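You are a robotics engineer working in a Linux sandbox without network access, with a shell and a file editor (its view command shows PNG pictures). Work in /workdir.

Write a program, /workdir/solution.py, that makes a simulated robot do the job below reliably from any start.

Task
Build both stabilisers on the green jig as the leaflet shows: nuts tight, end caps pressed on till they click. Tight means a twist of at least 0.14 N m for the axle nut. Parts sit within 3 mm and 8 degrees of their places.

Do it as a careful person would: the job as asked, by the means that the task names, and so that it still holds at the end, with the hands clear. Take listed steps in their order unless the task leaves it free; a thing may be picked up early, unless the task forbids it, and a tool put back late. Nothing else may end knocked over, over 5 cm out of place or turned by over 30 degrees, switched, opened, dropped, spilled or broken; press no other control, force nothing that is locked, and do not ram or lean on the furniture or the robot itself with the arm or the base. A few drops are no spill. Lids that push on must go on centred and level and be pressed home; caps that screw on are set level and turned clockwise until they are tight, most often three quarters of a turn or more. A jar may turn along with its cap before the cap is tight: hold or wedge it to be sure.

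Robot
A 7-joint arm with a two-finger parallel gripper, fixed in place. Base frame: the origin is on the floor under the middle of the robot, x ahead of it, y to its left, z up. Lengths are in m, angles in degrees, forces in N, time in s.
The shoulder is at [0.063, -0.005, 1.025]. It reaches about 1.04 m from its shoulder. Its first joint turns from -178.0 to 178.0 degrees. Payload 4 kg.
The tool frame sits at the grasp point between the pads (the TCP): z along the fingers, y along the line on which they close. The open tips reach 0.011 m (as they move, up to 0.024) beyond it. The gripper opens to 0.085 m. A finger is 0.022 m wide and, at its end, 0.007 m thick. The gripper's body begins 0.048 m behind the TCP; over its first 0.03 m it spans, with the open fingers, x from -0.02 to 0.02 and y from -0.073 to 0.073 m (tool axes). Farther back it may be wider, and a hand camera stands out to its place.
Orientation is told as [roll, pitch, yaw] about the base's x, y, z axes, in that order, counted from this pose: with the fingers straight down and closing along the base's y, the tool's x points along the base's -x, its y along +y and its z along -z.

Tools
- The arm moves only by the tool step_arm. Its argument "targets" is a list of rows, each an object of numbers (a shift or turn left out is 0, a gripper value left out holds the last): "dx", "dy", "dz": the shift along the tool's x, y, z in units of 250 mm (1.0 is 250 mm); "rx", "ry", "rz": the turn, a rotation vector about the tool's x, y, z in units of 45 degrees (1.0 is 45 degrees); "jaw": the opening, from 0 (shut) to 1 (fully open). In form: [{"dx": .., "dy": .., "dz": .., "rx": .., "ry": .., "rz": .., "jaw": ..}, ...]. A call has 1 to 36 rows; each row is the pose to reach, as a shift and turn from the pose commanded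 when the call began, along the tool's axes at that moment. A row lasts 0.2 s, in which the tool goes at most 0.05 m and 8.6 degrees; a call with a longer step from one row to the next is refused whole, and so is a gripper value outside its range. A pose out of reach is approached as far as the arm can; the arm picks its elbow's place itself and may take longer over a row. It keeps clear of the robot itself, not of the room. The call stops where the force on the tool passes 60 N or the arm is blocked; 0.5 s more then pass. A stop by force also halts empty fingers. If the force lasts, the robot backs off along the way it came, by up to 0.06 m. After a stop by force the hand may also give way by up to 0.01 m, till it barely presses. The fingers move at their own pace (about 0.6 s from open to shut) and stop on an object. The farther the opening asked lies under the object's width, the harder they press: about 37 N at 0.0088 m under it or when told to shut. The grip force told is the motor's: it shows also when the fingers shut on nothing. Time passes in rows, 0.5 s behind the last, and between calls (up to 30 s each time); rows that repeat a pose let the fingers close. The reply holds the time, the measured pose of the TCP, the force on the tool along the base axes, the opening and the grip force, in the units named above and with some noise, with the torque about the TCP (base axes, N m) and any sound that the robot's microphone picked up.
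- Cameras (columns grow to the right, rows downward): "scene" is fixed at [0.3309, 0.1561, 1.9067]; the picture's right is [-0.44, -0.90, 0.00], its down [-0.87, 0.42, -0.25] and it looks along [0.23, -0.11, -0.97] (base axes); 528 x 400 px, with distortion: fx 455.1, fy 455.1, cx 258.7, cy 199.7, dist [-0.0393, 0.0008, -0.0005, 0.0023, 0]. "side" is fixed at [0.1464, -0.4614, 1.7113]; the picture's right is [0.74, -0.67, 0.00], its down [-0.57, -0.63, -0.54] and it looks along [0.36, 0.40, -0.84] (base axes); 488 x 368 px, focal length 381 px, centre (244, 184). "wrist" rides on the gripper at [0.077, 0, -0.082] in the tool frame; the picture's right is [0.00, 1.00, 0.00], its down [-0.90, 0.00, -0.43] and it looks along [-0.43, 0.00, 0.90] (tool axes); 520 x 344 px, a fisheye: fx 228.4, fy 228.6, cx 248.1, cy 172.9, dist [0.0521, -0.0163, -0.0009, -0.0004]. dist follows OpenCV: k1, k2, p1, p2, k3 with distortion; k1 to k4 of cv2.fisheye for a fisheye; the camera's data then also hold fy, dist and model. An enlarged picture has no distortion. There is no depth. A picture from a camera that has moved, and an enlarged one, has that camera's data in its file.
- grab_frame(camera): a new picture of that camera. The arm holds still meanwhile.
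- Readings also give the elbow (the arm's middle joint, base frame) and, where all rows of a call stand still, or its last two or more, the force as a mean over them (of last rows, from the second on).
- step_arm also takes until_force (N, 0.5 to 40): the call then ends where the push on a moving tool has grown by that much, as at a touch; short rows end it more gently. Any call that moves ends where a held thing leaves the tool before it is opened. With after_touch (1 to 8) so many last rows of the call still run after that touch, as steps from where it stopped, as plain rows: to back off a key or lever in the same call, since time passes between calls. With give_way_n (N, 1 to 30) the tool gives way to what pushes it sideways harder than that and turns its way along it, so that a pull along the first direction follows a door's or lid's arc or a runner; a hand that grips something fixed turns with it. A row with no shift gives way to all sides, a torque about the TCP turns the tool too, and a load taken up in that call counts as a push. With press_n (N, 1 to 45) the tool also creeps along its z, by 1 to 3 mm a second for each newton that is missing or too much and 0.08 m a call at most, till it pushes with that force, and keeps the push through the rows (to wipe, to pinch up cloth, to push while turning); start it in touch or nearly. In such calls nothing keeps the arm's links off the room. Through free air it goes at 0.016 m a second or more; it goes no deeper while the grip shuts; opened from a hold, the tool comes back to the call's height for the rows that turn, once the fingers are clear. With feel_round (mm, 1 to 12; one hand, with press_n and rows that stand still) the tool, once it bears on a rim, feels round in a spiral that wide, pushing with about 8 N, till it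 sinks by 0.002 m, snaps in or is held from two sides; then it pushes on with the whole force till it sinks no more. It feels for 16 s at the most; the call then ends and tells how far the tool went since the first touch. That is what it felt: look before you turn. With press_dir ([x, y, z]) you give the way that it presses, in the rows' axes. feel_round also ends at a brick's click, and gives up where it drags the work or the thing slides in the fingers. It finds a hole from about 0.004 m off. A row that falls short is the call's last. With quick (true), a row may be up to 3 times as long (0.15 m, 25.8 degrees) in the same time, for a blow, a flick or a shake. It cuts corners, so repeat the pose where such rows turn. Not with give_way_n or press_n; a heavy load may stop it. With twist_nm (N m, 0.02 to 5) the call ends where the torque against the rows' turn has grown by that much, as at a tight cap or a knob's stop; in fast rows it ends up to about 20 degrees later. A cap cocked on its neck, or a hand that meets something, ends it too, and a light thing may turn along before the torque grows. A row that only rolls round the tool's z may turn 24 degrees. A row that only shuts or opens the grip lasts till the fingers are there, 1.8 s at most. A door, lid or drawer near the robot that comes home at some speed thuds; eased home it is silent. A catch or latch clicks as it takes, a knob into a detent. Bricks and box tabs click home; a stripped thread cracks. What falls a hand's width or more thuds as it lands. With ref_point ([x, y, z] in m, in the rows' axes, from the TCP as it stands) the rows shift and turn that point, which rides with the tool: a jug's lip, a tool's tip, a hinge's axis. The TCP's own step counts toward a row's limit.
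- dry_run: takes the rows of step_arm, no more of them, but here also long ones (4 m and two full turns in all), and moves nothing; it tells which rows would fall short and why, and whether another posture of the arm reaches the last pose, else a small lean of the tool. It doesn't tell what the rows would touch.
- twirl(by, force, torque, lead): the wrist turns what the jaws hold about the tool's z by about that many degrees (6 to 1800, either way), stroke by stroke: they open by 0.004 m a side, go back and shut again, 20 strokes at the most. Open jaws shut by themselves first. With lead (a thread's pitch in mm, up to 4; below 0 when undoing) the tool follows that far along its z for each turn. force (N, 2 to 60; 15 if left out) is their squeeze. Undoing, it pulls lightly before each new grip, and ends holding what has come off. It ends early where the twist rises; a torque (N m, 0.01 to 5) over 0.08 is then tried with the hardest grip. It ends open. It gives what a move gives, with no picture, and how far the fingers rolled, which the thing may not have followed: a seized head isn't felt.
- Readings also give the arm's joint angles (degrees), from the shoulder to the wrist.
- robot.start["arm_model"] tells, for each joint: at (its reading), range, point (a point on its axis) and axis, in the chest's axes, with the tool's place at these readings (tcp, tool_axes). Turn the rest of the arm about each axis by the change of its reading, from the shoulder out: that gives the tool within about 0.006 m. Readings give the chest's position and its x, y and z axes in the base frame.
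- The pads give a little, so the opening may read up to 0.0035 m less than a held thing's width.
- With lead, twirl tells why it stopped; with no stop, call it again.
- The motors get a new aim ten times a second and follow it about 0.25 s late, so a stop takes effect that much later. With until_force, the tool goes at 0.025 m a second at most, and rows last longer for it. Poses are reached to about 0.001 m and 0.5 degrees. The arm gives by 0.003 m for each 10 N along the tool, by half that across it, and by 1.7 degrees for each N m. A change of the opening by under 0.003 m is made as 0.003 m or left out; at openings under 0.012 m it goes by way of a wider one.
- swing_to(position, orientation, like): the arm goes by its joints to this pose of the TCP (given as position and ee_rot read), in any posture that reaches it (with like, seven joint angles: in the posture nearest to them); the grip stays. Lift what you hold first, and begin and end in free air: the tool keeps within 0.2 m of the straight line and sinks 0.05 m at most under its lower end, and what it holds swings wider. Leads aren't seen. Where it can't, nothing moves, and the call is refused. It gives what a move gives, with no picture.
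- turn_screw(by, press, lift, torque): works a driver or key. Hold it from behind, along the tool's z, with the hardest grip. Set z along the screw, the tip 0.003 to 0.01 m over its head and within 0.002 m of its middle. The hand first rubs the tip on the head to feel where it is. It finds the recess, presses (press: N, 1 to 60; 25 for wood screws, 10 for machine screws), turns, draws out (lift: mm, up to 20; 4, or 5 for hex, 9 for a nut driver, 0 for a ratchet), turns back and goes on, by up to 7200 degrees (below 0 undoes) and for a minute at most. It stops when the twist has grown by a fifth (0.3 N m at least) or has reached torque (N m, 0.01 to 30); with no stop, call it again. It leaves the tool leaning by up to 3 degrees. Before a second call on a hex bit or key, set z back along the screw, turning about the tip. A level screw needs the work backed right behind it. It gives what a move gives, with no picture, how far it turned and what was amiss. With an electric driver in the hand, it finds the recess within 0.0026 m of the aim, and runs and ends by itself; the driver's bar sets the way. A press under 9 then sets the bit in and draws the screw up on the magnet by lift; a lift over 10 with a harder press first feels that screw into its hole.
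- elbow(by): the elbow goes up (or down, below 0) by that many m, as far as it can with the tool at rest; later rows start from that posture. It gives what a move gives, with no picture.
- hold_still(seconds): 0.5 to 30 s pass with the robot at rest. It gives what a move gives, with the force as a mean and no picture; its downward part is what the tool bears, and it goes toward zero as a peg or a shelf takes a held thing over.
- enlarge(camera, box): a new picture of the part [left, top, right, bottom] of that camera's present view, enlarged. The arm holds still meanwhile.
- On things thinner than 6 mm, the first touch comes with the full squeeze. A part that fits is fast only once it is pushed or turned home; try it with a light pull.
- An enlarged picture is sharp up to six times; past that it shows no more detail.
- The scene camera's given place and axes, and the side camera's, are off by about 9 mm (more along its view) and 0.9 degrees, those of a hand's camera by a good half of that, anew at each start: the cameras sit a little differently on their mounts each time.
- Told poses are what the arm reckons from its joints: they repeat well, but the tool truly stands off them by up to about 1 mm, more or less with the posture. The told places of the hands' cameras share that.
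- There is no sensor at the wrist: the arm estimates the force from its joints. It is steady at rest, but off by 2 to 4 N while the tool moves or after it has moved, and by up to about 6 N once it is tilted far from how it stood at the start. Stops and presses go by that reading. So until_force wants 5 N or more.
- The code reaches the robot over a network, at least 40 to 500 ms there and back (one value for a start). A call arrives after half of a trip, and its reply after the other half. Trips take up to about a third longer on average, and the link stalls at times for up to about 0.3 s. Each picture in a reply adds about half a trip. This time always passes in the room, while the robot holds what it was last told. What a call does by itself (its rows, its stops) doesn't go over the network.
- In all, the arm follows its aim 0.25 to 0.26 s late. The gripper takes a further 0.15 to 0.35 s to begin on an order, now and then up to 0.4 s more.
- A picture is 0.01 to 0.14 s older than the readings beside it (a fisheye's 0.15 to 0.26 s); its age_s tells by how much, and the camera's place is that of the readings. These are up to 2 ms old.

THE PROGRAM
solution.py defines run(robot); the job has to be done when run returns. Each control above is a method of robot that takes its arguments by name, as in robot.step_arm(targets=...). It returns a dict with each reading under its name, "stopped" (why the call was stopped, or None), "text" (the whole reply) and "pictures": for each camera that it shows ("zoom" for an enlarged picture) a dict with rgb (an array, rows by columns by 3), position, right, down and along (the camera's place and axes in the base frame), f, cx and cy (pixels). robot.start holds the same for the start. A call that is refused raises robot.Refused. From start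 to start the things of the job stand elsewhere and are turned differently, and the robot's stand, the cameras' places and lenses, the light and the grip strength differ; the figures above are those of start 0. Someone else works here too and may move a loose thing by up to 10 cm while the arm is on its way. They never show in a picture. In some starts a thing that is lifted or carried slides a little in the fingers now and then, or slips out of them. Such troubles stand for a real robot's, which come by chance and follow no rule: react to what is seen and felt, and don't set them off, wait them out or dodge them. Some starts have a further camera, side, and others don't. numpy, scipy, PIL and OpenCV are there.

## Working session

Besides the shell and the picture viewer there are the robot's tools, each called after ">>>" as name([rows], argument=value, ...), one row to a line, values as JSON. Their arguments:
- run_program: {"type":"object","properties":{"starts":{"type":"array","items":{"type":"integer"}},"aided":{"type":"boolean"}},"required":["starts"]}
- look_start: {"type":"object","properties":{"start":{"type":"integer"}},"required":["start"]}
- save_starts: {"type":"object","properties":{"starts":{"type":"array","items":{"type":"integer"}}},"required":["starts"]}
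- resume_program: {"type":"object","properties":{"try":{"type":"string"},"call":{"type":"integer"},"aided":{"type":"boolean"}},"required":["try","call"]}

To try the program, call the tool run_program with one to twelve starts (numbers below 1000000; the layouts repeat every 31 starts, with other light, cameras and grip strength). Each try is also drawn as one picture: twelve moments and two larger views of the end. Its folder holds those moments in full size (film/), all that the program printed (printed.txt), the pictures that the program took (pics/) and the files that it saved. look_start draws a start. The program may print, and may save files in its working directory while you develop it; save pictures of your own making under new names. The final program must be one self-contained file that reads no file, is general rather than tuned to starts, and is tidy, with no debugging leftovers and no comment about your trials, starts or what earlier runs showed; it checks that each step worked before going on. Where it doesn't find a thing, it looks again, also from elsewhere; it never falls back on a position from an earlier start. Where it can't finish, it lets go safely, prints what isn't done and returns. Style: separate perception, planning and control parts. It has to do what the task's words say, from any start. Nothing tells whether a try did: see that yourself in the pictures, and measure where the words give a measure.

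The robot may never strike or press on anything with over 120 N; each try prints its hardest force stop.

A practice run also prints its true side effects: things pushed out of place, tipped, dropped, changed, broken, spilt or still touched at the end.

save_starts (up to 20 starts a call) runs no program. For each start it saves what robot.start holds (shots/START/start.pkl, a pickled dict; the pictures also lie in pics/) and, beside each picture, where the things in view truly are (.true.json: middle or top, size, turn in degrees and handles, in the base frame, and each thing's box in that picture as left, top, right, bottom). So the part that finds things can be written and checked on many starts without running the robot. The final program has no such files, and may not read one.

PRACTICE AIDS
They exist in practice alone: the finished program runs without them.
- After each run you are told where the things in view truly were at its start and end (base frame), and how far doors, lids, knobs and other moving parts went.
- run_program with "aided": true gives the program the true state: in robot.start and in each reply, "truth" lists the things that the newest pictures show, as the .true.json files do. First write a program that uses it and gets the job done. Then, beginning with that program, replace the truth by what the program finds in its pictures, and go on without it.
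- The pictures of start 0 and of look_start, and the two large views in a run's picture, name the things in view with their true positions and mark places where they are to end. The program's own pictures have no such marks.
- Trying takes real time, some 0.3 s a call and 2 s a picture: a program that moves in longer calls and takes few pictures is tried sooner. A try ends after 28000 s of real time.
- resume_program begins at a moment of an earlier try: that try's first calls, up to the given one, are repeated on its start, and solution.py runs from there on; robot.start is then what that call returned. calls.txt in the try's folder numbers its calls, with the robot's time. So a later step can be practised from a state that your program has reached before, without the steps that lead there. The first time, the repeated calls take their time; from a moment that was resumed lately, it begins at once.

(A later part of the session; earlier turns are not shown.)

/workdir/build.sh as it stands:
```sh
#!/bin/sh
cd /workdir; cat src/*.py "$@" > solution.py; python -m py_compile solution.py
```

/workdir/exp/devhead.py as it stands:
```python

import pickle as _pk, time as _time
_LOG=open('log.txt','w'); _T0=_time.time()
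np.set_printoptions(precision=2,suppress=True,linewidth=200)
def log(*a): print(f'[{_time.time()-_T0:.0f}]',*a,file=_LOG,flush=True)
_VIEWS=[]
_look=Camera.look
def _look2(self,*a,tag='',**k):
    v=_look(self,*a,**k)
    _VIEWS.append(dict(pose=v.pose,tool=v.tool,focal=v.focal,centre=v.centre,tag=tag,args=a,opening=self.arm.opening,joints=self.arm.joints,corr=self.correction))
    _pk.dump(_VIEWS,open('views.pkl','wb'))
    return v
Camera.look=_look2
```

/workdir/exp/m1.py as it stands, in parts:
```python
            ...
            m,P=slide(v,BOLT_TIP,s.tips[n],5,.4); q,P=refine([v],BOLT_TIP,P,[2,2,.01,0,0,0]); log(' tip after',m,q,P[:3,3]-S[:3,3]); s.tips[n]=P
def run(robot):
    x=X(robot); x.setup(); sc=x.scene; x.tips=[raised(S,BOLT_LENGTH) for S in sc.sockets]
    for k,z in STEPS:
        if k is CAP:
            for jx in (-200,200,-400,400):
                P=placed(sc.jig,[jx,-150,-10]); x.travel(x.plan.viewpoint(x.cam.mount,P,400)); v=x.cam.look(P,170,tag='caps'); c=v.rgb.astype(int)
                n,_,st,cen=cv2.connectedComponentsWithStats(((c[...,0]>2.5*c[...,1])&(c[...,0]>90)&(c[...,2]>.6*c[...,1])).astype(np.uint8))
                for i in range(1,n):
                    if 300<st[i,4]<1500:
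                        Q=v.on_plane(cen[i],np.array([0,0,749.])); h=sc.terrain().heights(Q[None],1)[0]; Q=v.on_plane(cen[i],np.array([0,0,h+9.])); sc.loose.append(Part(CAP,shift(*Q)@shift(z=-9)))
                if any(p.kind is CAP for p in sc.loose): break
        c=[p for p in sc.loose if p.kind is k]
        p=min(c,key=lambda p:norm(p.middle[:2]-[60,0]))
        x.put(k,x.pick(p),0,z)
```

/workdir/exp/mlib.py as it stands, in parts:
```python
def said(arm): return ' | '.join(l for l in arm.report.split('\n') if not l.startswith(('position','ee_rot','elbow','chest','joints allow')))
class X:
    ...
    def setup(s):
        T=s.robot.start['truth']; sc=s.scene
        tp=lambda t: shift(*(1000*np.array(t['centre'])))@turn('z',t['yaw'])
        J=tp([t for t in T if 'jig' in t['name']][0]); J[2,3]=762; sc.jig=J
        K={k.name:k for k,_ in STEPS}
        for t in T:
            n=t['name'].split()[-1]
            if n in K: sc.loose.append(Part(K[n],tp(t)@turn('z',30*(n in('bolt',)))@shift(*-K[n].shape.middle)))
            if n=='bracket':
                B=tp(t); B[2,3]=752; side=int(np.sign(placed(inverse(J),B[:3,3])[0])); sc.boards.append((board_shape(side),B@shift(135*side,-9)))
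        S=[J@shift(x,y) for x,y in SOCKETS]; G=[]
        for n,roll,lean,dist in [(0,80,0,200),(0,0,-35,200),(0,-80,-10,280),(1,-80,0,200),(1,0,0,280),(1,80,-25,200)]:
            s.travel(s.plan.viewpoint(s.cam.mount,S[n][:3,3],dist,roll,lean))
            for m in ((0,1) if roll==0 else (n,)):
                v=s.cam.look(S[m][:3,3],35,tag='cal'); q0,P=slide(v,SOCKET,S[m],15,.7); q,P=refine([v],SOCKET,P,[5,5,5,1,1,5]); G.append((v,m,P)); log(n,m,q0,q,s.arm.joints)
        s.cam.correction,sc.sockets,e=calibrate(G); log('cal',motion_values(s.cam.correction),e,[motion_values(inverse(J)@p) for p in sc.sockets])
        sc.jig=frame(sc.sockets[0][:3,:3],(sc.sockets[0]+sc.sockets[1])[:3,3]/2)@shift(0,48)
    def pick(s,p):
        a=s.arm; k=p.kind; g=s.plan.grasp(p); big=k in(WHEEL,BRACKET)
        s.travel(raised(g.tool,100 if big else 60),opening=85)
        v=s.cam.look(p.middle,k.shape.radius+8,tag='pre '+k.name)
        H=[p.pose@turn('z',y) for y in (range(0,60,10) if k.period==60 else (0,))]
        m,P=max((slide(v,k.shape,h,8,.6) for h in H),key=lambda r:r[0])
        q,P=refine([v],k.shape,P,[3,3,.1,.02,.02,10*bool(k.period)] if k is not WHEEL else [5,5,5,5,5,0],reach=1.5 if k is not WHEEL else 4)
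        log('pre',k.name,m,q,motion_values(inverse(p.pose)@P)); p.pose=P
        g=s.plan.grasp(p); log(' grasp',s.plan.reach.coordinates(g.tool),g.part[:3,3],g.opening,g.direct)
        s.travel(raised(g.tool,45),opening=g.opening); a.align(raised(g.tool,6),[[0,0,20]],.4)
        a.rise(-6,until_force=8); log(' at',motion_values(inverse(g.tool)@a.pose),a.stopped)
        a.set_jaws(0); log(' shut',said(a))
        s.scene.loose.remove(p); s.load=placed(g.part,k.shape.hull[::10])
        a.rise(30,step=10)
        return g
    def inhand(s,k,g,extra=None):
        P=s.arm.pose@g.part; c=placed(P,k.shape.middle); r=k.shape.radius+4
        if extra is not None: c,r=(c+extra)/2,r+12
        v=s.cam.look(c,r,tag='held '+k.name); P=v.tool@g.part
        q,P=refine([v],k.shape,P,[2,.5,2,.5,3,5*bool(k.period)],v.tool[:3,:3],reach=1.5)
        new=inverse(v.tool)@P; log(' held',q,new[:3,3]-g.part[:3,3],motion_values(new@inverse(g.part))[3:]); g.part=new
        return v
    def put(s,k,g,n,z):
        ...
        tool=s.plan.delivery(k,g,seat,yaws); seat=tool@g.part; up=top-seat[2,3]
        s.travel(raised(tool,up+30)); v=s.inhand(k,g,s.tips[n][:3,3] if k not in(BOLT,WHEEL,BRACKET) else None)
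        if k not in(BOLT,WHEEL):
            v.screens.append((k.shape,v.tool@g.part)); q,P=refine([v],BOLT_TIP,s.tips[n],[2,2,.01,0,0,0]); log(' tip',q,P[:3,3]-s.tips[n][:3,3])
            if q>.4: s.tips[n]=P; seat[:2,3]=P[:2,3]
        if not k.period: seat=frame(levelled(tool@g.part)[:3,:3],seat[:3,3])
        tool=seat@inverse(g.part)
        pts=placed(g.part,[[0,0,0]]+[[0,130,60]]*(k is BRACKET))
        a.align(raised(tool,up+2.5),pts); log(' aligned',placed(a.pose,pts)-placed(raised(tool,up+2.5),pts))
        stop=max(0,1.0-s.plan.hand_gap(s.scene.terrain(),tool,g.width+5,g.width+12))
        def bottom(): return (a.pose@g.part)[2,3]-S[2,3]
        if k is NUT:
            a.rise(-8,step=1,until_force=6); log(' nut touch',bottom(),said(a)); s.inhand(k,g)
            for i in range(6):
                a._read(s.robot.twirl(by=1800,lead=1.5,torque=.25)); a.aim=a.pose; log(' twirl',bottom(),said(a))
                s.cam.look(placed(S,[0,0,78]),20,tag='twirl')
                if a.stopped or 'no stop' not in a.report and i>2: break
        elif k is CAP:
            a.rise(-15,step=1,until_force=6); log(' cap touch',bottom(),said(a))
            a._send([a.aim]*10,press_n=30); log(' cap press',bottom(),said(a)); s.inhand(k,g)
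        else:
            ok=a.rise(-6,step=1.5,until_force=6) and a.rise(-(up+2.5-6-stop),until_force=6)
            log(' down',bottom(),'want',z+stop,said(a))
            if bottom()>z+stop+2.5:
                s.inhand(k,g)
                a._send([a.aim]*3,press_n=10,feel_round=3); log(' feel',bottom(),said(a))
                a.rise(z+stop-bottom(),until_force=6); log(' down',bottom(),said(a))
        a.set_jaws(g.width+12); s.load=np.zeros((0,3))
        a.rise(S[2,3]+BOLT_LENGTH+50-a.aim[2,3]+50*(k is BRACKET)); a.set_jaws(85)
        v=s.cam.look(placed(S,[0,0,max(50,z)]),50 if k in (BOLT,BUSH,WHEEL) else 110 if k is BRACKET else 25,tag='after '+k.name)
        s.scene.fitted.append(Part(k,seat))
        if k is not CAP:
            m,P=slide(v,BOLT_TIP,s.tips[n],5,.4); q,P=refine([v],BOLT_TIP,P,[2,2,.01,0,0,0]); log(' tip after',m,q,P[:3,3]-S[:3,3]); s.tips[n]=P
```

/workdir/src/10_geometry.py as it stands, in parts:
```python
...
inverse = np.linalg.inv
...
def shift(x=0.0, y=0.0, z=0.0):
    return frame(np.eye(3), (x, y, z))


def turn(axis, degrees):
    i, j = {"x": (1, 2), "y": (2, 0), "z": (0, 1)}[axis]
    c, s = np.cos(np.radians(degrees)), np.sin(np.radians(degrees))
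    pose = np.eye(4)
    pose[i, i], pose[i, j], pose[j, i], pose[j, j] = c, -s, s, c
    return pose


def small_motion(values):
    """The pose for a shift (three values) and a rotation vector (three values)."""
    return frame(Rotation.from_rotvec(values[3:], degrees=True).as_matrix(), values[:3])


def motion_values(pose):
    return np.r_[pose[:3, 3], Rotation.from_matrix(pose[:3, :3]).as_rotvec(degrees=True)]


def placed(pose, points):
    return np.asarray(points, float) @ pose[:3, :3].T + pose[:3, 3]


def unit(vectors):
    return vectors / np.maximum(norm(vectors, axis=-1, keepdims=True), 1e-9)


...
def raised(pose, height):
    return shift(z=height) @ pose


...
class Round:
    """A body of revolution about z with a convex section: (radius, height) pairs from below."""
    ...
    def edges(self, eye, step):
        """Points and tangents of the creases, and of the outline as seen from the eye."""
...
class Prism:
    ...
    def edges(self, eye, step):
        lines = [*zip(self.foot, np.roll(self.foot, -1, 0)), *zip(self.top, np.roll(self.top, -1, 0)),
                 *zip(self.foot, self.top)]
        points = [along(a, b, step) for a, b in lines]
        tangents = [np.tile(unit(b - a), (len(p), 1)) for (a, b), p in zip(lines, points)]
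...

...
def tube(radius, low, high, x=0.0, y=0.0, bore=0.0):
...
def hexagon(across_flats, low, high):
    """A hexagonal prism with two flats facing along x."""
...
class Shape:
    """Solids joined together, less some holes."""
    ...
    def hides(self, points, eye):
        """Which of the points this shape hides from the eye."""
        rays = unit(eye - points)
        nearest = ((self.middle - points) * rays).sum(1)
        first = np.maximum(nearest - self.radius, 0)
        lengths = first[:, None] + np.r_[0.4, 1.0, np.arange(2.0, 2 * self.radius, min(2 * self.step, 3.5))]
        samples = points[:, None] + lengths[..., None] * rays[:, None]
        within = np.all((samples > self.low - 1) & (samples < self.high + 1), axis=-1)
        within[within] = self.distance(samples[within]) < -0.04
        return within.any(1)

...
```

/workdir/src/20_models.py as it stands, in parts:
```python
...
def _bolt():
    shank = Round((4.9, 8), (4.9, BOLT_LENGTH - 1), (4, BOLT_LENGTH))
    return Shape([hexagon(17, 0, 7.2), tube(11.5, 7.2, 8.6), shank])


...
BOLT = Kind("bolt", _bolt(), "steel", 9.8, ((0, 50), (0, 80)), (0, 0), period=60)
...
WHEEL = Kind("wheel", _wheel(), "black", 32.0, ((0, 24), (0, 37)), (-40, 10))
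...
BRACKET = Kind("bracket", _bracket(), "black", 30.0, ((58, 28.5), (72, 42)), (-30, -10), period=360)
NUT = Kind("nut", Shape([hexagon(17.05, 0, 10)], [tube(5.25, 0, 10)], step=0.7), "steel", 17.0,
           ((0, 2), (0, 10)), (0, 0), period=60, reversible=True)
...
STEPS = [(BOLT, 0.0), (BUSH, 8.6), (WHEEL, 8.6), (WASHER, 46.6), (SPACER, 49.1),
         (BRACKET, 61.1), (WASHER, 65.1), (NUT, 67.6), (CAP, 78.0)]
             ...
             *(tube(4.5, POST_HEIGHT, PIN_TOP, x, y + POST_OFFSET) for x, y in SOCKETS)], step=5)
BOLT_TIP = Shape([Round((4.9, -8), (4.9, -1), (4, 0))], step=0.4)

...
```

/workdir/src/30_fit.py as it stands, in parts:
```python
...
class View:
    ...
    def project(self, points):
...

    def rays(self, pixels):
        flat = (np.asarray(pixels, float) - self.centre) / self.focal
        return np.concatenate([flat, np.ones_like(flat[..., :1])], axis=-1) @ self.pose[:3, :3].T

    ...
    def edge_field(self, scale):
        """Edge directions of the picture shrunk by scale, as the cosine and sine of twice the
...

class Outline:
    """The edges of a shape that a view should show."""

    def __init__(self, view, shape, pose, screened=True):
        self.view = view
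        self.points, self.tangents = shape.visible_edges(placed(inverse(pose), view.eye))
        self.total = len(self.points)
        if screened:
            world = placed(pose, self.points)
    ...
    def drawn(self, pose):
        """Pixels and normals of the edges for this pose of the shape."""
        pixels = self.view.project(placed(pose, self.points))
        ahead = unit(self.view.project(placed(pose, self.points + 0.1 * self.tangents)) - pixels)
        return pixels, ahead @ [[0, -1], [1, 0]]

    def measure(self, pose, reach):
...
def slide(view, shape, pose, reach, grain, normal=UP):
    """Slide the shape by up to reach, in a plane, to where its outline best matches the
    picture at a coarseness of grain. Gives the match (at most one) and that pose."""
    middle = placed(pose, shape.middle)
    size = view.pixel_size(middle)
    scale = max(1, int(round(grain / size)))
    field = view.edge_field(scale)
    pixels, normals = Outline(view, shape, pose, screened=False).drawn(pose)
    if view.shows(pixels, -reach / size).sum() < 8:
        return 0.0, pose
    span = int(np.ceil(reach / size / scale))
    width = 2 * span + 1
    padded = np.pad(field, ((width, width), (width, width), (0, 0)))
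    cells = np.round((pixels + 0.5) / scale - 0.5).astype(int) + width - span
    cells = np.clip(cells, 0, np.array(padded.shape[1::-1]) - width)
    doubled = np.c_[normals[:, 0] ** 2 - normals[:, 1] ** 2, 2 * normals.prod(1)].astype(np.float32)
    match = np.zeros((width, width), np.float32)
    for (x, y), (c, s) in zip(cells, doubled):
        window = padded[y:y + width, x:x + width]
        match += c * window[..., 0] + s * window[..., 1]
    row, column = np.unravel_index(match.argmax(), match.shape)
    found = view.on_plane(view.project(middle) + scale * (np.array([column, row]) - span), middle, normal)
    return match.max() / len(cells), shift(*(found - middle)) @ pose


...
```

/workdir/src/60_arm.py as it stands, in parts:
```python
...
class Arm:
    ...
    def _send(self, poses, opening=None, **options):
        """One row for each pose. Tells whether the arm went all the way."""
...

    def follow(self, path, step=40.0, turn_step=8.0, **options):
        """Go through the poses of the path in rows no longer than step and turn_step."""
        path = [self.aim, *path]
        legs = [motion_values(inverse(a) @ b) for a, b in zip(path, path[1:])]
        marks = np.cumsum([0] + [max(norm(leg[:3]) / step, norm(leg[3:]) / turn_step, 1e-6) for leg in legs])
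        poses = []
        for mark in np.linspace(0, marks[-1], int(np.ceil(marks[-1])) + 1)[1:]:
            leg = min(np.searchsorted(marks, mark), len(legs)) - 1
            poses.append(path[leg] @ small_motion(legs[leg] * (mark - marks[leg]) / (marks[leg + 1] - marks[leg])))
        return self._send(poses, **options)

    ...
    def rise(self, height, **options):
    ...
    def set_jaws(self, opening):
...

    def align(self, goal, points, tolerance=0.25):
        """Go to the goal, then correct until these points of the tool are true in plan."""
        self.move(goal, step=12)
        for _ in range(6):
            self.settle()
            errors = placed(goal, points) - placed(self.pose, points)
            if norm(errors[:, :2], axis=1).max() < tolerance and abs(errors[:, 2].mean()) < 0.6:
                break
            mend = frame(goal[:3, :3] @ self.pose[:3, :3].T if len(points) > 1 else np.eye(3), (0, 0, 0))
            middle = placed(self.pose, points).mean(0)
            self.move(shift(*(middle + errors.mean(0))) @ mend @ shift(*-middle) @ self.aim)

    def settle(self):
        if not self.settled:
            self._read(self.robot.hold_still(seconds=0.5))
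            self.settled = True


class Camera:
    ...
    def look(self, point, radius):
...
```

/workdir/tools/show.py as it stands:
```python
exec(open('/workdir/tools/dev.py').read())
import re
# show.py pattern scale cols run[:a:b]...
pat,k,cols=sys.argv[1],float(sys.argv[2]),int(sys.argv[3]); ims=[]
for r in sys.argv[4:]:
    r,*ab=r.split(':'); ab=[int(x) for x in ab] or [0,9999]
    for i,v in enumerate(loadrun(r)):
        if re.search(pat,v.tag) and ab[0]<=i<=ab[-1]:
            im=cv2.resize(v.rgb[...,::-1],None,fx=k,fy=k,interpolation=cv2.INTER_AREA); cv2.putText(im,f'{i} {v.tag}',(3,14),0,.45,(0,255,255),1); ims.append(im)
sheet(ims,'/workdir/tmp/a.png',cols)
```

View /workdir/tmp/a.png

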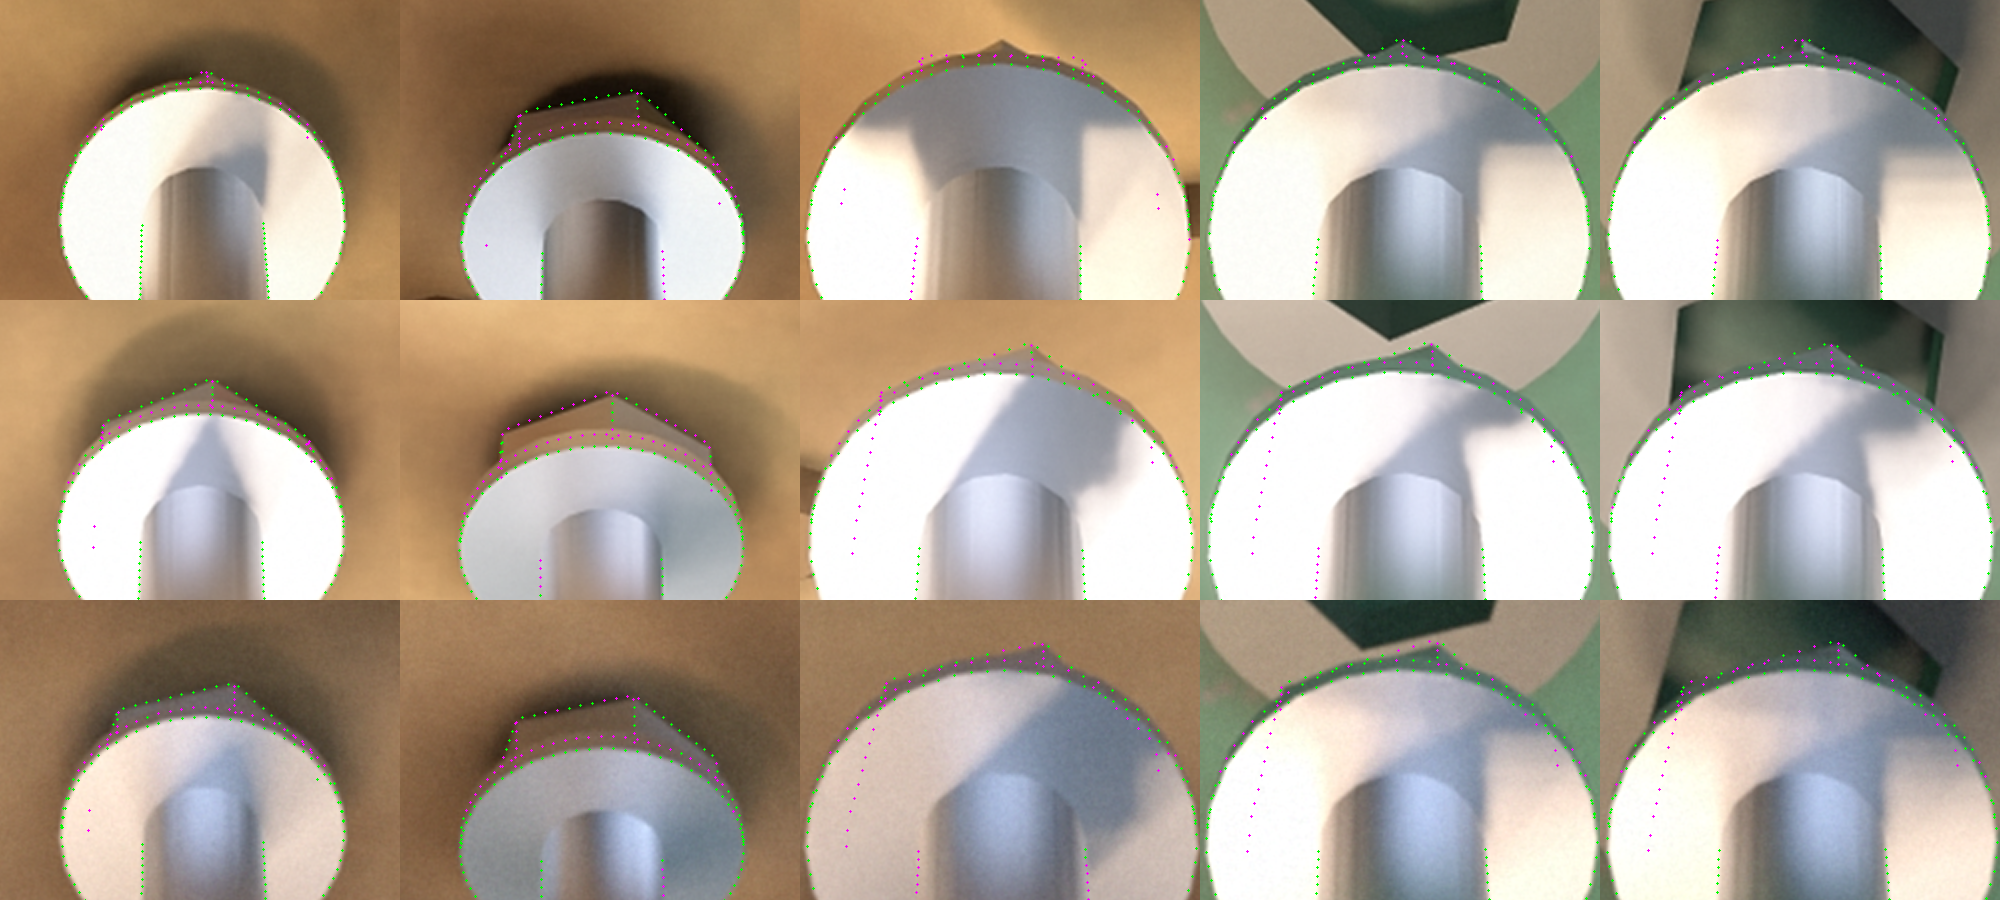

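```bash
cd /workdir && python - <<'E'
s=open('src/10_geometry.py').read()
s=s.replace("np.r_[0.4, 1.0, np.arange(2.0, 2 * self.radius, min(2 * self.step, 3.5))]","np.r_[0.4, 1:12:1.2, 12:2 * self.radius:min(2 * self.step, 3.5)]")
open('src/10_geometry.py','w').write(s)
s=open('src/20_models.py').read()
s=s.replace("Round((4.9, 8), (4.9, BOLT","Round((4.9, 8.6), (4.9, BOLT")
s=s.replace("BOLT_TIP = ","BOLT_HEAD = Shape([hexagon(17, 0, 7.2), tube(11.8, 7.2, 8.6)])\nBOLT_TIP = ")
open('src/20_models.py','w').write(s)
s=open('src/30_fit.py').read()
s=s.replace('''    doubled = np.c_[normals[:, 0] ** 2 - normals[:, 1] ** 2, 2 * normals.prod(1)].astype(np.float32)
''','').replace("zip(cells, doubled)","zip(cells, doubled(normals))")
s=s.replace('''class Outline:''','''def doubled(normals):
    """Unit normals in the form that the edge field has."""
    return np.c_[normals[:, 0] ** 2 - normals[:, 1] ** 2, 2 * normals.prod(1)].astype(np.float32)


class Outline:''')
s+='''

def turned_to_head(views, pose, turns=np.arange(-30, 30, 0.5)):
    """The bolt's pose, turned to match the corners of its head that show beneath the flange."""
    def evidence(candidate):
        total, count = 0.0, 5
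        for view in views:
            eye = placed(inverse(candidate), view.eye)
            points, tangents = BOLT_HEAD.solids[0].edges(eye, 0.25)
            seen = ~BOLT_HEAD.hides(points, eye)
            pixels, normals = view.drawn(candidate, points[seen], tangents[seen])
            for step in (-1, 0, 1):
                at = (pixels + step * normals).T[::-1]
                field = [ndimage.map_coordinates(view.edge_field(1)[..., k], at, order=1) for k in (0, 1)]
                total += (np.transpose(field) * doubled(normals)).sum()
            count += len(pixels)
        return total / np.sqrt(count)

    return max((pose @ turn("z", angle) for angle in turns), key=evidence)
'''
s=s.replace('''        """Pixels and normals of the edges for this pose of the shape."""
        pixels = self.view.project(placed(pose, self.points))
        ahead = unit(self.view.project(placed(pose, self.points + 0.1 * self.tangents)) - pixels)
        return pixels, ahead @ [[0, -1], [1, 0]]
''','''        return self.view.drawn(pose, self.points, self.tangents)
''')
s=s.replace('''    def rays(self, pixels):''','''    def drawn(self, pose, points, tangents):
        """Pixels and normals of the edge points of a shape that has this pose."""
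        pixels = self.project(placed(pose, points))
        ahead = unit(self.project(placed(pose, points + 0.1 * tangents)) - pixels)
        return pixels, ahead @ [[0, -1], [1, 0]]

    def rays(self, pixels):''')
open('src/30_fit.py','w').write(s)
s=open('src/60_arm.py').read()
a=s.index('    def align('); b=s.index('    def settle(')
s=s[:a]+'''    def align(self, goal, points, tolerance):
        """Go to the goal, and again until these points of the tool are true in plan."""
        for attempt in range(6):
            self.follow([goal], step=10, rest=1)
            errors = placed(goal, points) - placed(self.pose, points)
            if self.stopped or np.abs(errors * (1, 1, 0.4)).max() < tolerance + 0.03 * attempt:
                break
            self.aim = self.aim @ small_motion(0.7 * motion_values(inverse(self.aim) @ self.pose))

'''+s[b:]
s=s.replace("def follow(self, path, step=40.0, turn_step=8.0, **options)","def follow(self, path, step=40.0, turn_step=8.0, rest=0, **options)").replace("return self._send(poses, **options)","return self._send(poses + poses[-1:] * rest, **options)")
open('src/60_arm.py','w').write(s)
s=open('exp/mlib.py').read()
s=s.replace("@turn('z',30*(n in('bolt',)))","")
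s=s.replace("if k.period==60 else (0,))]","if k is NUT else (0,))]").replace("10*bool(k.period)]","10*(k in(NUT,BRACKET))]").replace("5*bool(k.period)]","5*(k in(NUT,BRACKET))]")
s=s.replace("        new=inverse(v.tool)@P;","        if k is BOLT:\n            v=s.cam.look(P[:3,3],15,tag='head'); P=turned_to_head([v],P,np.arange(-8,8,.5))\n        new=inverse(v.tool)@P;")
s=s.replace("a.align(raised(tool,up+2.5),pts);","a.align(raised(tool,up+2.5),pts,.3);")
a=s.index("            ok=a.rise(-6,step=1.5"); b=s.index("        a.set_jaws(g.width+12)")
s=s[:a]+'''            for rim in [top]+[S[2,3]+46.6]*(k is WHEEL):
                up=rim-seat[2,3]
                tests=s.tests.get(k,[]) if rim!=top or k is not WHEEL else []
                for i,(dx,dy,dr) in enumerate(tests+[(0,0,0),(0,0,0),(.4,0,0),(-.4,0,0),(0,.4,0),(0,-.4,0)]):
                    a.rise(tool[2,3]+up+1.5-a.aim[2,3],step=5)
                    a.align(raised(tool,up+1.5)@shift(dx,dy)@turn('z',dr),pts,.25); e0=placed(inverse(tool)@a.pose,pts)-pts
                    a.rise(-5.5,step=.7,rest=1); e=placed(inverse(tool)@a.pose,pts)-pts; d=rim-S[2,3]-bottom()
                    log('  try',(dx,dy,dr),e0[:,:2].ravel(),e[:,:2].ravel(),'depth %.1f'%d,a.force)
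                    if d>2.8 and i>=len(tests): break
                else: s.inhand(k,g); raise SystemExit
            a.rise(z+stop-bottom(),until_force=8)
            log(' down',bottom(),'want',z+stop,said(a))
            if bottom()>z+stop+2.5: s.inhand(k,g)
'''+s[b:]
open('exp/mlib.py','w').write(s)
s=open('exp/m1.py').read(); s=s[s.index('def run(robot)'):]
s=s.replace("    for k,z in STEPS:","    x.tests={BOLT:[(0,0,0)]*3+[(.6,0,0),(-.6,0,0),(0,.6,0),(0,-.6,0),(1.1,0,0),(-1.1,0,0),(0,1.1,0),(0,-1.1,0),(0,0,3),(0,0,-3),(0,0,6),(0,0,-6)]}\n    for k,z in STEPS:")
open('exp/m1.py','w').write(s)
E
./build.sh exp/devhead.py exp/mlib.py exp/m1.py
```

```text
(no output)
```

>>> run_program(starts=[3,9], aided=true)

```text
start 3: the program ran to its end; ended at 683 s after 375 calls; force stops 0; side effects: none; picture: runs/010_start3/film.png
truly, at the start (base frame, m): stabiliser jig middle [0.456, 0.484, 0.818], turned -45.0 degrees; axle bolt middle [0.067, 0.644, 0.796], turned 57.0 degrees; brass bush middle [0.115, 0.66, 0.771], turned -46.0 degrees; stabiliser wheel middle [-0.024, 0.697, 0.77], turned -118.0 degrees; wide washer middle [0.188, 0.658, 0.762], turned -46.0 degrees; wide washer middle [0.152, 0.623, 0.762], turned -46.0 degrees; spacer middle [0.198, 0.605, 0.758], turned 54.0 degrees; cranked bracket middle [0.225, 0.561, 0.796], turned -46.0 degrees; axle bolt middle [0.755, 0.03, 0.784], turned -66.0 degrees; brass bush middle [0.627, 0.171, 0.771], turned -43.0 degrees; stabiliser wheel middle [0.636, 0.054, 0.77], turned 41.0 degrees; wide washer middle [0.624, 0.243, 0.762], turned -43.0 degrees; wide washer middle [0.59, 0.207, 0.762], turned -43.0 degrees; spacer middle [0.452, 0.164, 0.746], turned 12.0 degrees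; cranked bracket middle [0.527, 0.278, 0.796], turned -43.0 degrees; axle nut middle [0.135, 0.468, 0.745], turned -4.0 degrees
truly, at the end (base frame, m): stabiliser jig middle [0.456, 0.484, 0.818], turned -45.0 degrees; axle bolt middle [0.372, 0.502, 0.807], turned 10.0 degrees; brass bush middle [0.115, 0.66, 0.771], turned -46.0 degrees; stabiliser wheel middle [-0.024, 0.697, 0.77], turned -118.0 degrees; wide washer middle [0.188, 0.658, 0.762], turned -46.0 degrees; wide washer middle [0.152, 0.623, 0.762], turned -46.0 degrees; spacer middle [0.198, 0.605, 0.758], turned 54.0 degrees; cranked bracket middle [0.225, 0.561, 0.796], turned -46.0 degrees; axle bolt middle [0.755, 0.03, 0.784], turned -66.0 degrees; brass bush middle [0.372, 0.502, 0.79], turned 1.0 degrees; stabiliser wheel middle [0.372, 0.502, 0.79], turned 92.0 degrees; wide washer middle [0.371, 0.502, 0.829], turned -11.0 degrees; wide washer middle [0.372, 0.502, 0.811], turned -17.0 degrees; spacer middle [0.371, 0.502, 0.818], turned 40.0 degrees; cranked bracket middle [0.42, 0.55, 0.856], turned -45.0 degrees; axle nut middle [0.372, 0.502, 0.835], turned 140.0 degrees

start 9: the program ran to its end; ended at 269 s after 172 calls; force stops 0; side effects: st bolt1 is still touched; picture: runs/010_start9/film.png
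truly, at the start (base frame, m): stabiliser jig middle [0.456, 0.414, 0.818], turned -45.0 degrees; axle bolt middle [0.238, 0.602, 0.784], turned 166.0 degrees; brass bush middle [0.126, 0.574, 0.771], turned -45.0 degrees; stabiliser wheel middle [0.05, 0.674, 0.77], turned 50.0 degrees; wide washer middle [0.198, 0.573, 0.762], turned -45.0 degrees; wide washer middle [0.163, 0.537, 0.762], turned -45.0 degrees; spacer middle [0.265, 0.368, 0.746], turned 103.0 degrees; cranked bracket middle [0.236, 0.477, 0.796], turned -45.0 degrees; axle bolt middle [0.532, 0.111, 0.796], turned -142.0 degrees; brass bush middle [0.617, 0.083, 0.771], turned -45.0 degrees; stabiliser wheel middle [0.658, -0.023, 0.77], turned -166.0 degrees; wide washer middle [0.615, 0.156, 0.762], turned -45.0 degrees; wide washer middle [0.58, 0.12, 0.762], turned -45.0 degrees; spacer middle [0.466, 0.088, 0.746], turned 6.0 degrees; cranked bracket middle [0.519, 0.194, 0.796], turned -45.0 degrees; axle nut middle [0.272, 0.3, 0.745], turned -37.0 degrees
truly, at the end (base frame, m): stabiliser jig middle [0.456, 0.414, 0.818], turned -45.0 degrees; axle bolt middle [0.238, 0.602, 0.784], turned 166.0 degrees; brass bush middle [0.126, 0.574, 0.771], turned -45.0 degrees; stabiliser wheel middle [0.05, 0.674, 0.77], turned 50.0 degrees; wide washer middle [0.198, 0.573, 0.762], turned -45.0 degrees; wide washer middle [0.163, 0.537, 0.762], turned -45.0 degrees; spacer middle [0.265, 0.368, 0.746], turned 103.0 degrees; cranked bracket middle [0.236, 0.477, 0.796], turned -45.0 degrees; axle bolt middle [0.372, 0.432, 0.807], turned -105.0 degrees; brass bush middle [0.617, 0.083, 0.771], turned -45.0 degrees; stabiliser wheel middle [0.658, -0.023, 0.77], turned -166.0 degrees; wide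 washer middle [0.615, 0.156, 0.762], turned -45.0 degrees; wide washer middle [0.58, 0.12, 0.762], turned -45.0 degrees; spacer middle [0.466, 0.088, 0.746], turned 6.0 degrees; cranked bracket middle [0.519, 0.194, 0.796], turned -45.0 degrees; axle nut middle [0.272, 0.3, 0.745], turned -37.0 degrees
```

```bash
cd /workdir && cat > tools/lg.sh <<'E'
#!/bin/sh
# lg.sh run [from [to]]
sed -n "${2:-1},${3:-\$}p" /workdir/runs/$1/log.txt | sed -E 's/([0-9]\.[0-9]{2})[0-9]+/\1/g; s/\| joint angles: \[[^]]*\]//; s/; the commanded pose[^|]*//; s/\| mean force: \[[^]]*\]//' | tr -s ' '
E
chmod +x tools/lg.sh; tools/lg.sh 010_start3 10 | grep -v -e shut -e grasp; echo; tools/lg.sh 010_start9 10 | grep -v -e shut -e grasp
```

```text
[33] pre bolt 0.66 0.74 [-0.68 -0.12 -0.07 0.01 0.02 0. ]
[36] at [ 0.19 0.37 0.43 0.09 -0.09 0.17] None
[47] held 0.62 [-0.76 0.2 0. ] [-0.52 0.29 -1. ]
[51] aligned [[-0.26 -0.18 -0.5 ]]
[63] try (0, 0, 0) [-0.18 -0.51] [-0.4 -0.13] depth 4.3 [ 0.8 0.5 -0.4]
[73] try (0, 0, 0) [ 1.01 -0.21] [0.15 0.16] depth 2.6 [-0.7 -0.9 3.9]
[83] try (0, 0, 0) [ 0.16 -0.32] [-0.4 0.75] depth 4.3 [0.1 1.6 0.1]
[91] try (0.6, 0, 0) [ 0.64 -0.15] [0.15 0.4 ] depth 2.4 [-0.9 -0.8 3.2]
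[101] try (-0.6, 0, 0) [-0.23 -0.14] [-0.56 0.1 ] depth 4.7 [-0.5 -0.4 -0.9]
[111] try (0, 0.6, 0) [-0.01 0.48] [-0.23 0.86] depth 4.6 [-0.1 0.9 -0.8]
[124] try (0, -0.6, 0) [ 0.1 -1.01] [-0.09 -0.27] depth 2.4 [ 0.2 -1.2 2.3]
[130] try (1.1, 0, 0) [ 1.08 -0.25] [0.79 0.05] depth 1.7 [-1.8 -2.4 3.3]
[142] try (-1.1, 0, 0) [-0.9 -0.43] [-0.5 0.07] depth 4.4 [ 1.9 0.3 -1.1]
[155] try (0, 1.1, 0) [0.15 0.9 ] [-0.21 0.62] depth 4.3 [-0.1 0.7 -1.6]
[160] try (0, -1.1, 0) [-0.29 -1.29] [-0.11 -0.49] depth 2.4 [ 1.3 -1.8 1.3]
[173] try (0, 0, 3) [ 0.02 -0.7 ] [-0.08 -0.17] depth 2.5 [-1.2 -0.2 2.8]
[184] try (0, 0, -3) [ 0.21 -0.13] [-0.28 0.24] depth 4.5 [-0.1 1.4 -0.3]
[196] try (0, 0, 6) [ 0.77 -0.32] [0.12 0.14] depth 2.3 [-1.9 -0.4 2.5]
[202] try (0, 0, -6) [-0.06 0.08] [-0.34 0.42] depth 3.9 [-0.9 0.2 -0.9]
[214] try (0, 0, 0) [-0.23 0.68] [-0.06 0.11] depth 4.1 [-0.4 0.6 -0.5]
[216] down -0.01 want 0.0 t: 178.3 | wrist_force: [-0.2, -0.3, 0.6] | moment: [-0.22, 0.04, 0.32] | grip_width: 0.00 | finger_force: 28.3 
[222] tip after 0.51 0.49 [-0.02 -0.04 88.6 ]
[228] pre bush 0.73 0.87 [ 0.49 -0.39 -0.09 -0.01 0.01 0. ]
[234] at [ 0.24 -0.17 -0.72 -0.1 -0.09 -0.13] None
[247] held 0.66 [ 0.2 -0.02 0.62] [ 0.01 -0.08 -0. ]
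[247] tip 0.48 [0.1 0.05 0. ]
[252] aligned [[ 0.02 -0.22 0.3 ]]
[258] try (0, 0, 0) [0.15 0.13] [-0.12 0.29] depth 4.2 [-0.2 -0.1 0.5]
[262] down 9.39 want 8.6 t: 214.0 | wrist_force: [-0.7, 0.5, 2.2] | moment: [-0.26, 0.0, -0.09] | grip_width: 0.01 | finger_force: 27.7 
[268] tip after 0.50 0.48 [-0.14 -0.29 88.6 ]
[274] pre wheel 0.69 0.81 [-0.66 -0.06 0.24 0.32 0.42 0. ]
[282] at [ 0.03 -0.05 -0.55 0.1 -0.08 -0.24] None
[296] held 0.74 [ 1.07 -0. 0.33] [-0.01 0.41 0. ]
[305] aligned [[ 1.02 -0.51 -0.06]]
[317] try (0, 0, 0) [-0.52 -0.42] [-0.82 -0.2 ] depth 4.1 [-1.4 0.4 -1.6]
[327] try (0, 0, 0) [-0.4 0.06] [0.11 0.24] depth 4.7 [ 1.3 -0.2 -2. ]
[330] down 9.53 want 8.6 t: 264.1 | wrist_force: [0.6, 1.1, -1.1] | moment: [-0.41, 0.19, 0.21] | grip_width: 0.03 | finger_force: 27.9 
[337] tip after 0.49 0.47 [ 0.19 -0.24 88.6 ]
[345] pre washer 0.80 0.87 [-0.1 -1.15 -0.16 0. -0. 0. ]
[354] at [-0.65 -0.36 -0.26 0.4 0.1 0.2 ] None
[366] held 0.74 [ 0.32 -0.07 0.04] [ 0.78 -0.68 0. ]
[366] tip 0.35 [-0.09 -0.18 0. ]
[369] aligned [[ 0.19 -0.08 0.59]]
[378] try (0, 0, 0) [0.54 0.35] [0.59 0.66] depth 4.4 [1. 0.7 0. ]
[381] down 50.89 want 50.24 t: 303.0 | wrist_force: [-0.1, 0.8, 0.7] | moment: [-0.16, 0.06, 0.11] | grip_width: 0.02 | finger_force: 28.1 
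[389] tip after 0.44 0.40 [ 0.1 -0.21 88.6 ]
[395] pre spacer 0.74 0.87 [-0.36 -0.48 -0.18 0. 0. 0. ]
[401] at [-0.35 -0.08 -0.02 -0. 0.2 0.04] None
[412] held 0.60 [ 0.55 -0.01 0.19] [-0.09 -0.31 -0. ]
[412] tip 0.42 [0.03 0.12 0. ]
[419] aligned [[-0.23 -0.36 0.73]]
[424] try (0, 0, 0) [-0.03 -0.08] [-0.23 0.04] depth 4.2 [0.8 0.8 0.5]
[427] down 49.62 want 49.1 t: 338.4 | wrist_force: [-0.7, 0.1, 0.4] | moment: [-0.24, 0.1, 0.11] | grip_width: 0.01 | finger_force: 27.8 
[435] tip after 0.46 0.42 [-0.15 -0.31 88.6 ]
[439] pre bracket 0.68 0.86 [-1.17 -1.17 -0.31 0.01 -0. -0.37]
[442] at [ 0.17 -0.07 0.17 0.11 0.09 -0.07] None
[454] held 0.76 [-0.23 -0.14 0.89] [-0.02 -0.38 0.09]
[454] tip 0.0 [0. 0. 0.]
[457] aligned [[-0.07 0.17 0.1 ]
 [ 0. 0.06 0.14]]
[463] try (0, 0, 0) [ 5.22 -0.31 5.21 -0.19] [ 3.6 -0.38 3.59 -0.26] depth 4.4 [ 1.6 -1. -3.3]
[465] down 61.60 want 61.1 t: 368.0 | wrist_force: [1.5, 0.1, -3.1] | moment: [-0.32, 0.35, 0.13] | grip_width: 0.02 | finger_force: 27.9 
[473] tip after 0.59 0.63 [-0.2 -0.05 88.6 ]
[479] pre washer 0.80 0.87 [-0.12 -0.63 -0.15 0. -0. 0. ]
[484] at [ 0.04 0.17 -0.44 0.3 -0. 0.02] None
[494] held 0.79 [-0.17 -0.05 0.67] [-0.51 -0.04 -0. ]
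[494] tip 0.37 [ 0.15 -0.38 0. ]
[502] aligned [[-0.35 0.08 0.16]]
[512] try (0, 0, 0) [-0.16 -0.31] [ 0.09 -0.42] depth 3.7 [ 0.5 -0.2 0.1]
[515] down 69.35 want 68.86 t: 405.6 | wrist_force: [-0.3, 1.4, 3.3] | moment: [-0.41, -0.08, -0.01] | grip_width: 0.02 | finger_force: 28.2 
[522] tip after 0.50 0.44 [ 0.02 -0.46 88.6 ]
[526] pre nut 0.57 0.79 [-0.16 -0.42 -0.05 -0. 0. 0.16]
[531] at [ 0.36 0.35 0.78 -0.1 0. -0.34] None
[543] held 0.72 [-0.2 -0.04 -0.9 ] [ 0.17 -0.22 0.35]
[543] tip 0.45 [-0.11 0.15 0. ]
[546] aligned [[-0.07 0.17 0.35]]
[549] nut touch 83.15 t: 431.3 | wrist_force: [1.1, 0.6, -0.5] | moment: [-0.24, 0.39, 0.0] | grip_width: 0.01 | finger_force: 27.5 
[552] held 0.68 [-0.01 -0.01 0.04] [0.01 0.13 0.03]
[712] twirl 78.71 t: 494.5 | wrist_force: [1.0, 1.6, -2.2] | moment: [-0.48, 0.34, 0.2] | grip_width: 0.02 | finger_force: 0.1 | fingers rolled: 910.0 | strokes: 6
[884] twirl 76.20 t: 566.6 | wrist_force: [0.0, -0.3, -0.3] | moment: [0.06, 0.11, -0.06] | grip_width: 0.02 | finger_force: 0.1 | fingers rolled: 890.0 | strokes: 6
[976] twirl 74.41 t: 630.7 | wrist_force: [0.7, -0.2, 0.6] | moment: [-0.19, 0.37, 0.06] | grip_width: 0.02 | finger_force: 0.0 | fingers rolled: 579.0 | strokes: 6 | stopped: the twist at the wrist rose to the torque asked for
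[994] twirl 74.71 t: 643.3 | wrist_force: [-1.0, 0.3, -1.7] | moment: [-0.4, -0.1, -0.13] | grip_width: 0.02 | finger_force: 0.0 | fingers rolled: 2.0 | strokes: 2 | stopped: the twist at the wrist rose to the torque asked for
[1001] tip after 0.48 0.45 [-0.1 -0.27 88.6 ]
[1007] pre cap 0.78 0.74 [ 0.08 0.74 -0.12 -0. 0. 0. ]
[1011] at [ 0.16 0.25 -0.35 -0.2 -0.1 -0.09] None
[1019] held 0.65 [ 0.08 -0.06 -1.18] [ 0.03 -1.03 -0. ]
[1019] tip 0.40 [-0.01 0.27 0. ]
[1022] aligned [[-0.22 0.04 -0.14]]
[1028] cap touch 81.46 t: 673.2 | wrist_force: [-0.1, -0.6, 0.4] | moment: [0.04, 0.13, 0.24] | grip_width: 0.01 | finger_force: 27.4 | stopped in row 15: the force on the tool changed by as much as was asked
[1034] cap press 76.17 t: 675.9 | wrist_force: [-4.3, -7.6, 29.5] | moment: [-0.34, 0.26, 0.08] | grip_width: 0.01 | finger_force: 27.9 | heard: snap
[1038] held 0.20 [-2.64 0.14 3.54] [-0.02 0.21 0. ]

[40] pre bolt 0.67 0.76 [-0.75 0.61 0.06 0.01 0.01 -0. ]
[44] at [ 0.36 0.38 0.36 0.2 -0.21 0.09] None
[58] held 0.25 [-0.92 0.31 -0.12] [-0.03 -0.89 -7.5 ]
[67] aligned [[ 0.43 0.86 -0.48]]
[81] try (0, 0, 0) [ 0.71 -0.12] [ 0.58 -0.47] depth 0.4 [ 0.8 2.4 31.4]
[94] try (0, 0, 0) [-1.06 0.29] [-0.84 0.2 ] depth 0.2 [-0.9 3.1 22.5]
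[109] try (0, 0, 0) [-1.03 0.18] [-0.85 0.17] depth 0.4 [-2.1 1.2 13. ]
[124] try (0.6, 0, 0) [1. 0.17] [1.43 0.37] depth 0.5 [-3.3 -0.3 5.5]
[134] try (-0.6, 0, 0) [-0.3 -0.11] [-0.17 -0.11] depth 0.2 [1. 1.7 5.5]
[150] try (0, 0.6, 0) [0.23 0.53] [1.5 0.03] depth 0.3 [-4.5 -0.9 6.1]
[166] try (0, -0.6, 0) [ 0.64 -0.32] [ 0.46 -0.45] depth 0.4 [2.5 0.1 5.9]
[180] try (1.1, 0, 0) [ 1.5 -0.07] [ 2.17 -0.21] depth -0.0 [-1. -4.7 6.9]
[193] try (-1.1, 0, 0) [-0.81 -0.3 ] [-1.33 -0.17] depth 0.1 [0.3 0.8 8. ]
[210] try (0, 1.1, 0) [0.08 0.54] [1.02 0.38] depth 0.3 [-4.6 1.4 6.3]
[227] try (0, -1.1, 0) [ 1.04 -0.51] [ 0.74 -0.37] depth 0.3 [ 2.6 -1.3 5. ]
[237] try (0, 0, 3) [ 0.13 -0.35] [ 0.15 -0.49] depth -1.1 [ 1.1 -0.1 6.3]
[255] try (0, 0, -3) [0.29 0.13] [0.49 0.07] depth 0.2 [-0.7 0.9 6.2]
[263] try (0, 0, 6) [ 0.32 -0.03] [ 0.23 -0.09] depth 0.5 [-2.4 1. 6.9]
[280] try (0, 0, -6) [ 0.6 -0.02] [0.51 0.21] depth 0.3 [-2.5 2.6 7.5]
[295] try (0, 0, 0) [-0.26 -0.11] [-0.07 -0.33] depth 0.3 [-2.3 -1.6 8.5]
[307] try (0, 0, 0) [0.14 0.29] [0.62 0.08] depth 0.2 [-2. -1. 7.1]
[314] try (0.4, 0, 0) [ 0.63 -0.06] [0.34 0.08] depth 0.1 [-1.3 -0.4 7. ]
[324] try (-0.4, 0, 0) [-0.22 0.09] [-0.23 -0.05] depth 0.2 [-0.8 0.1 6.5]
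[333] try (0, 0.4, 0) [-0.08 0.39] [-0.15 0.44] depth 0.4 [-1.7 -0.2 6.2]
[343] try (0, -0.4, 0) [ 0.56 -0.4 ] [ 0.48 -0.47] depth 0.1 [-0.8 -0.6 5.6]
[350] held 0.59 [-0.2 0.2 5.41] [-0.29 3.7 6.5 ]
```

```bash
cd /workdir
python tools/show.py 'bolt|head|twirl|after nut|cap|held bracket|held wheel|held washer' 0.7 6 010_start9 010_start3:14:99; grep -n -i -e twirl runs/010_start3/calls.txt | cut -c1-200; grep -e shut runs/010_start{3,9}/log.txt | grep -o 'grip_width: [0-9.]*'
```

```text
334:334 494.5 s twirl
337:337 566.6 s twirl
340:340 630.7 s twirl
343:343 643.3 s twirl
grip_width: 0.0096
grip_width: 0.0139
grip_width: 0.0304
grip_width: 0.0229
grip_width: 0.0188
grip_width: 0.0299
grip_width: 0.0223
grip_width: 0.0197
grip_width: 0.0177
grip_width: 0.0097
```

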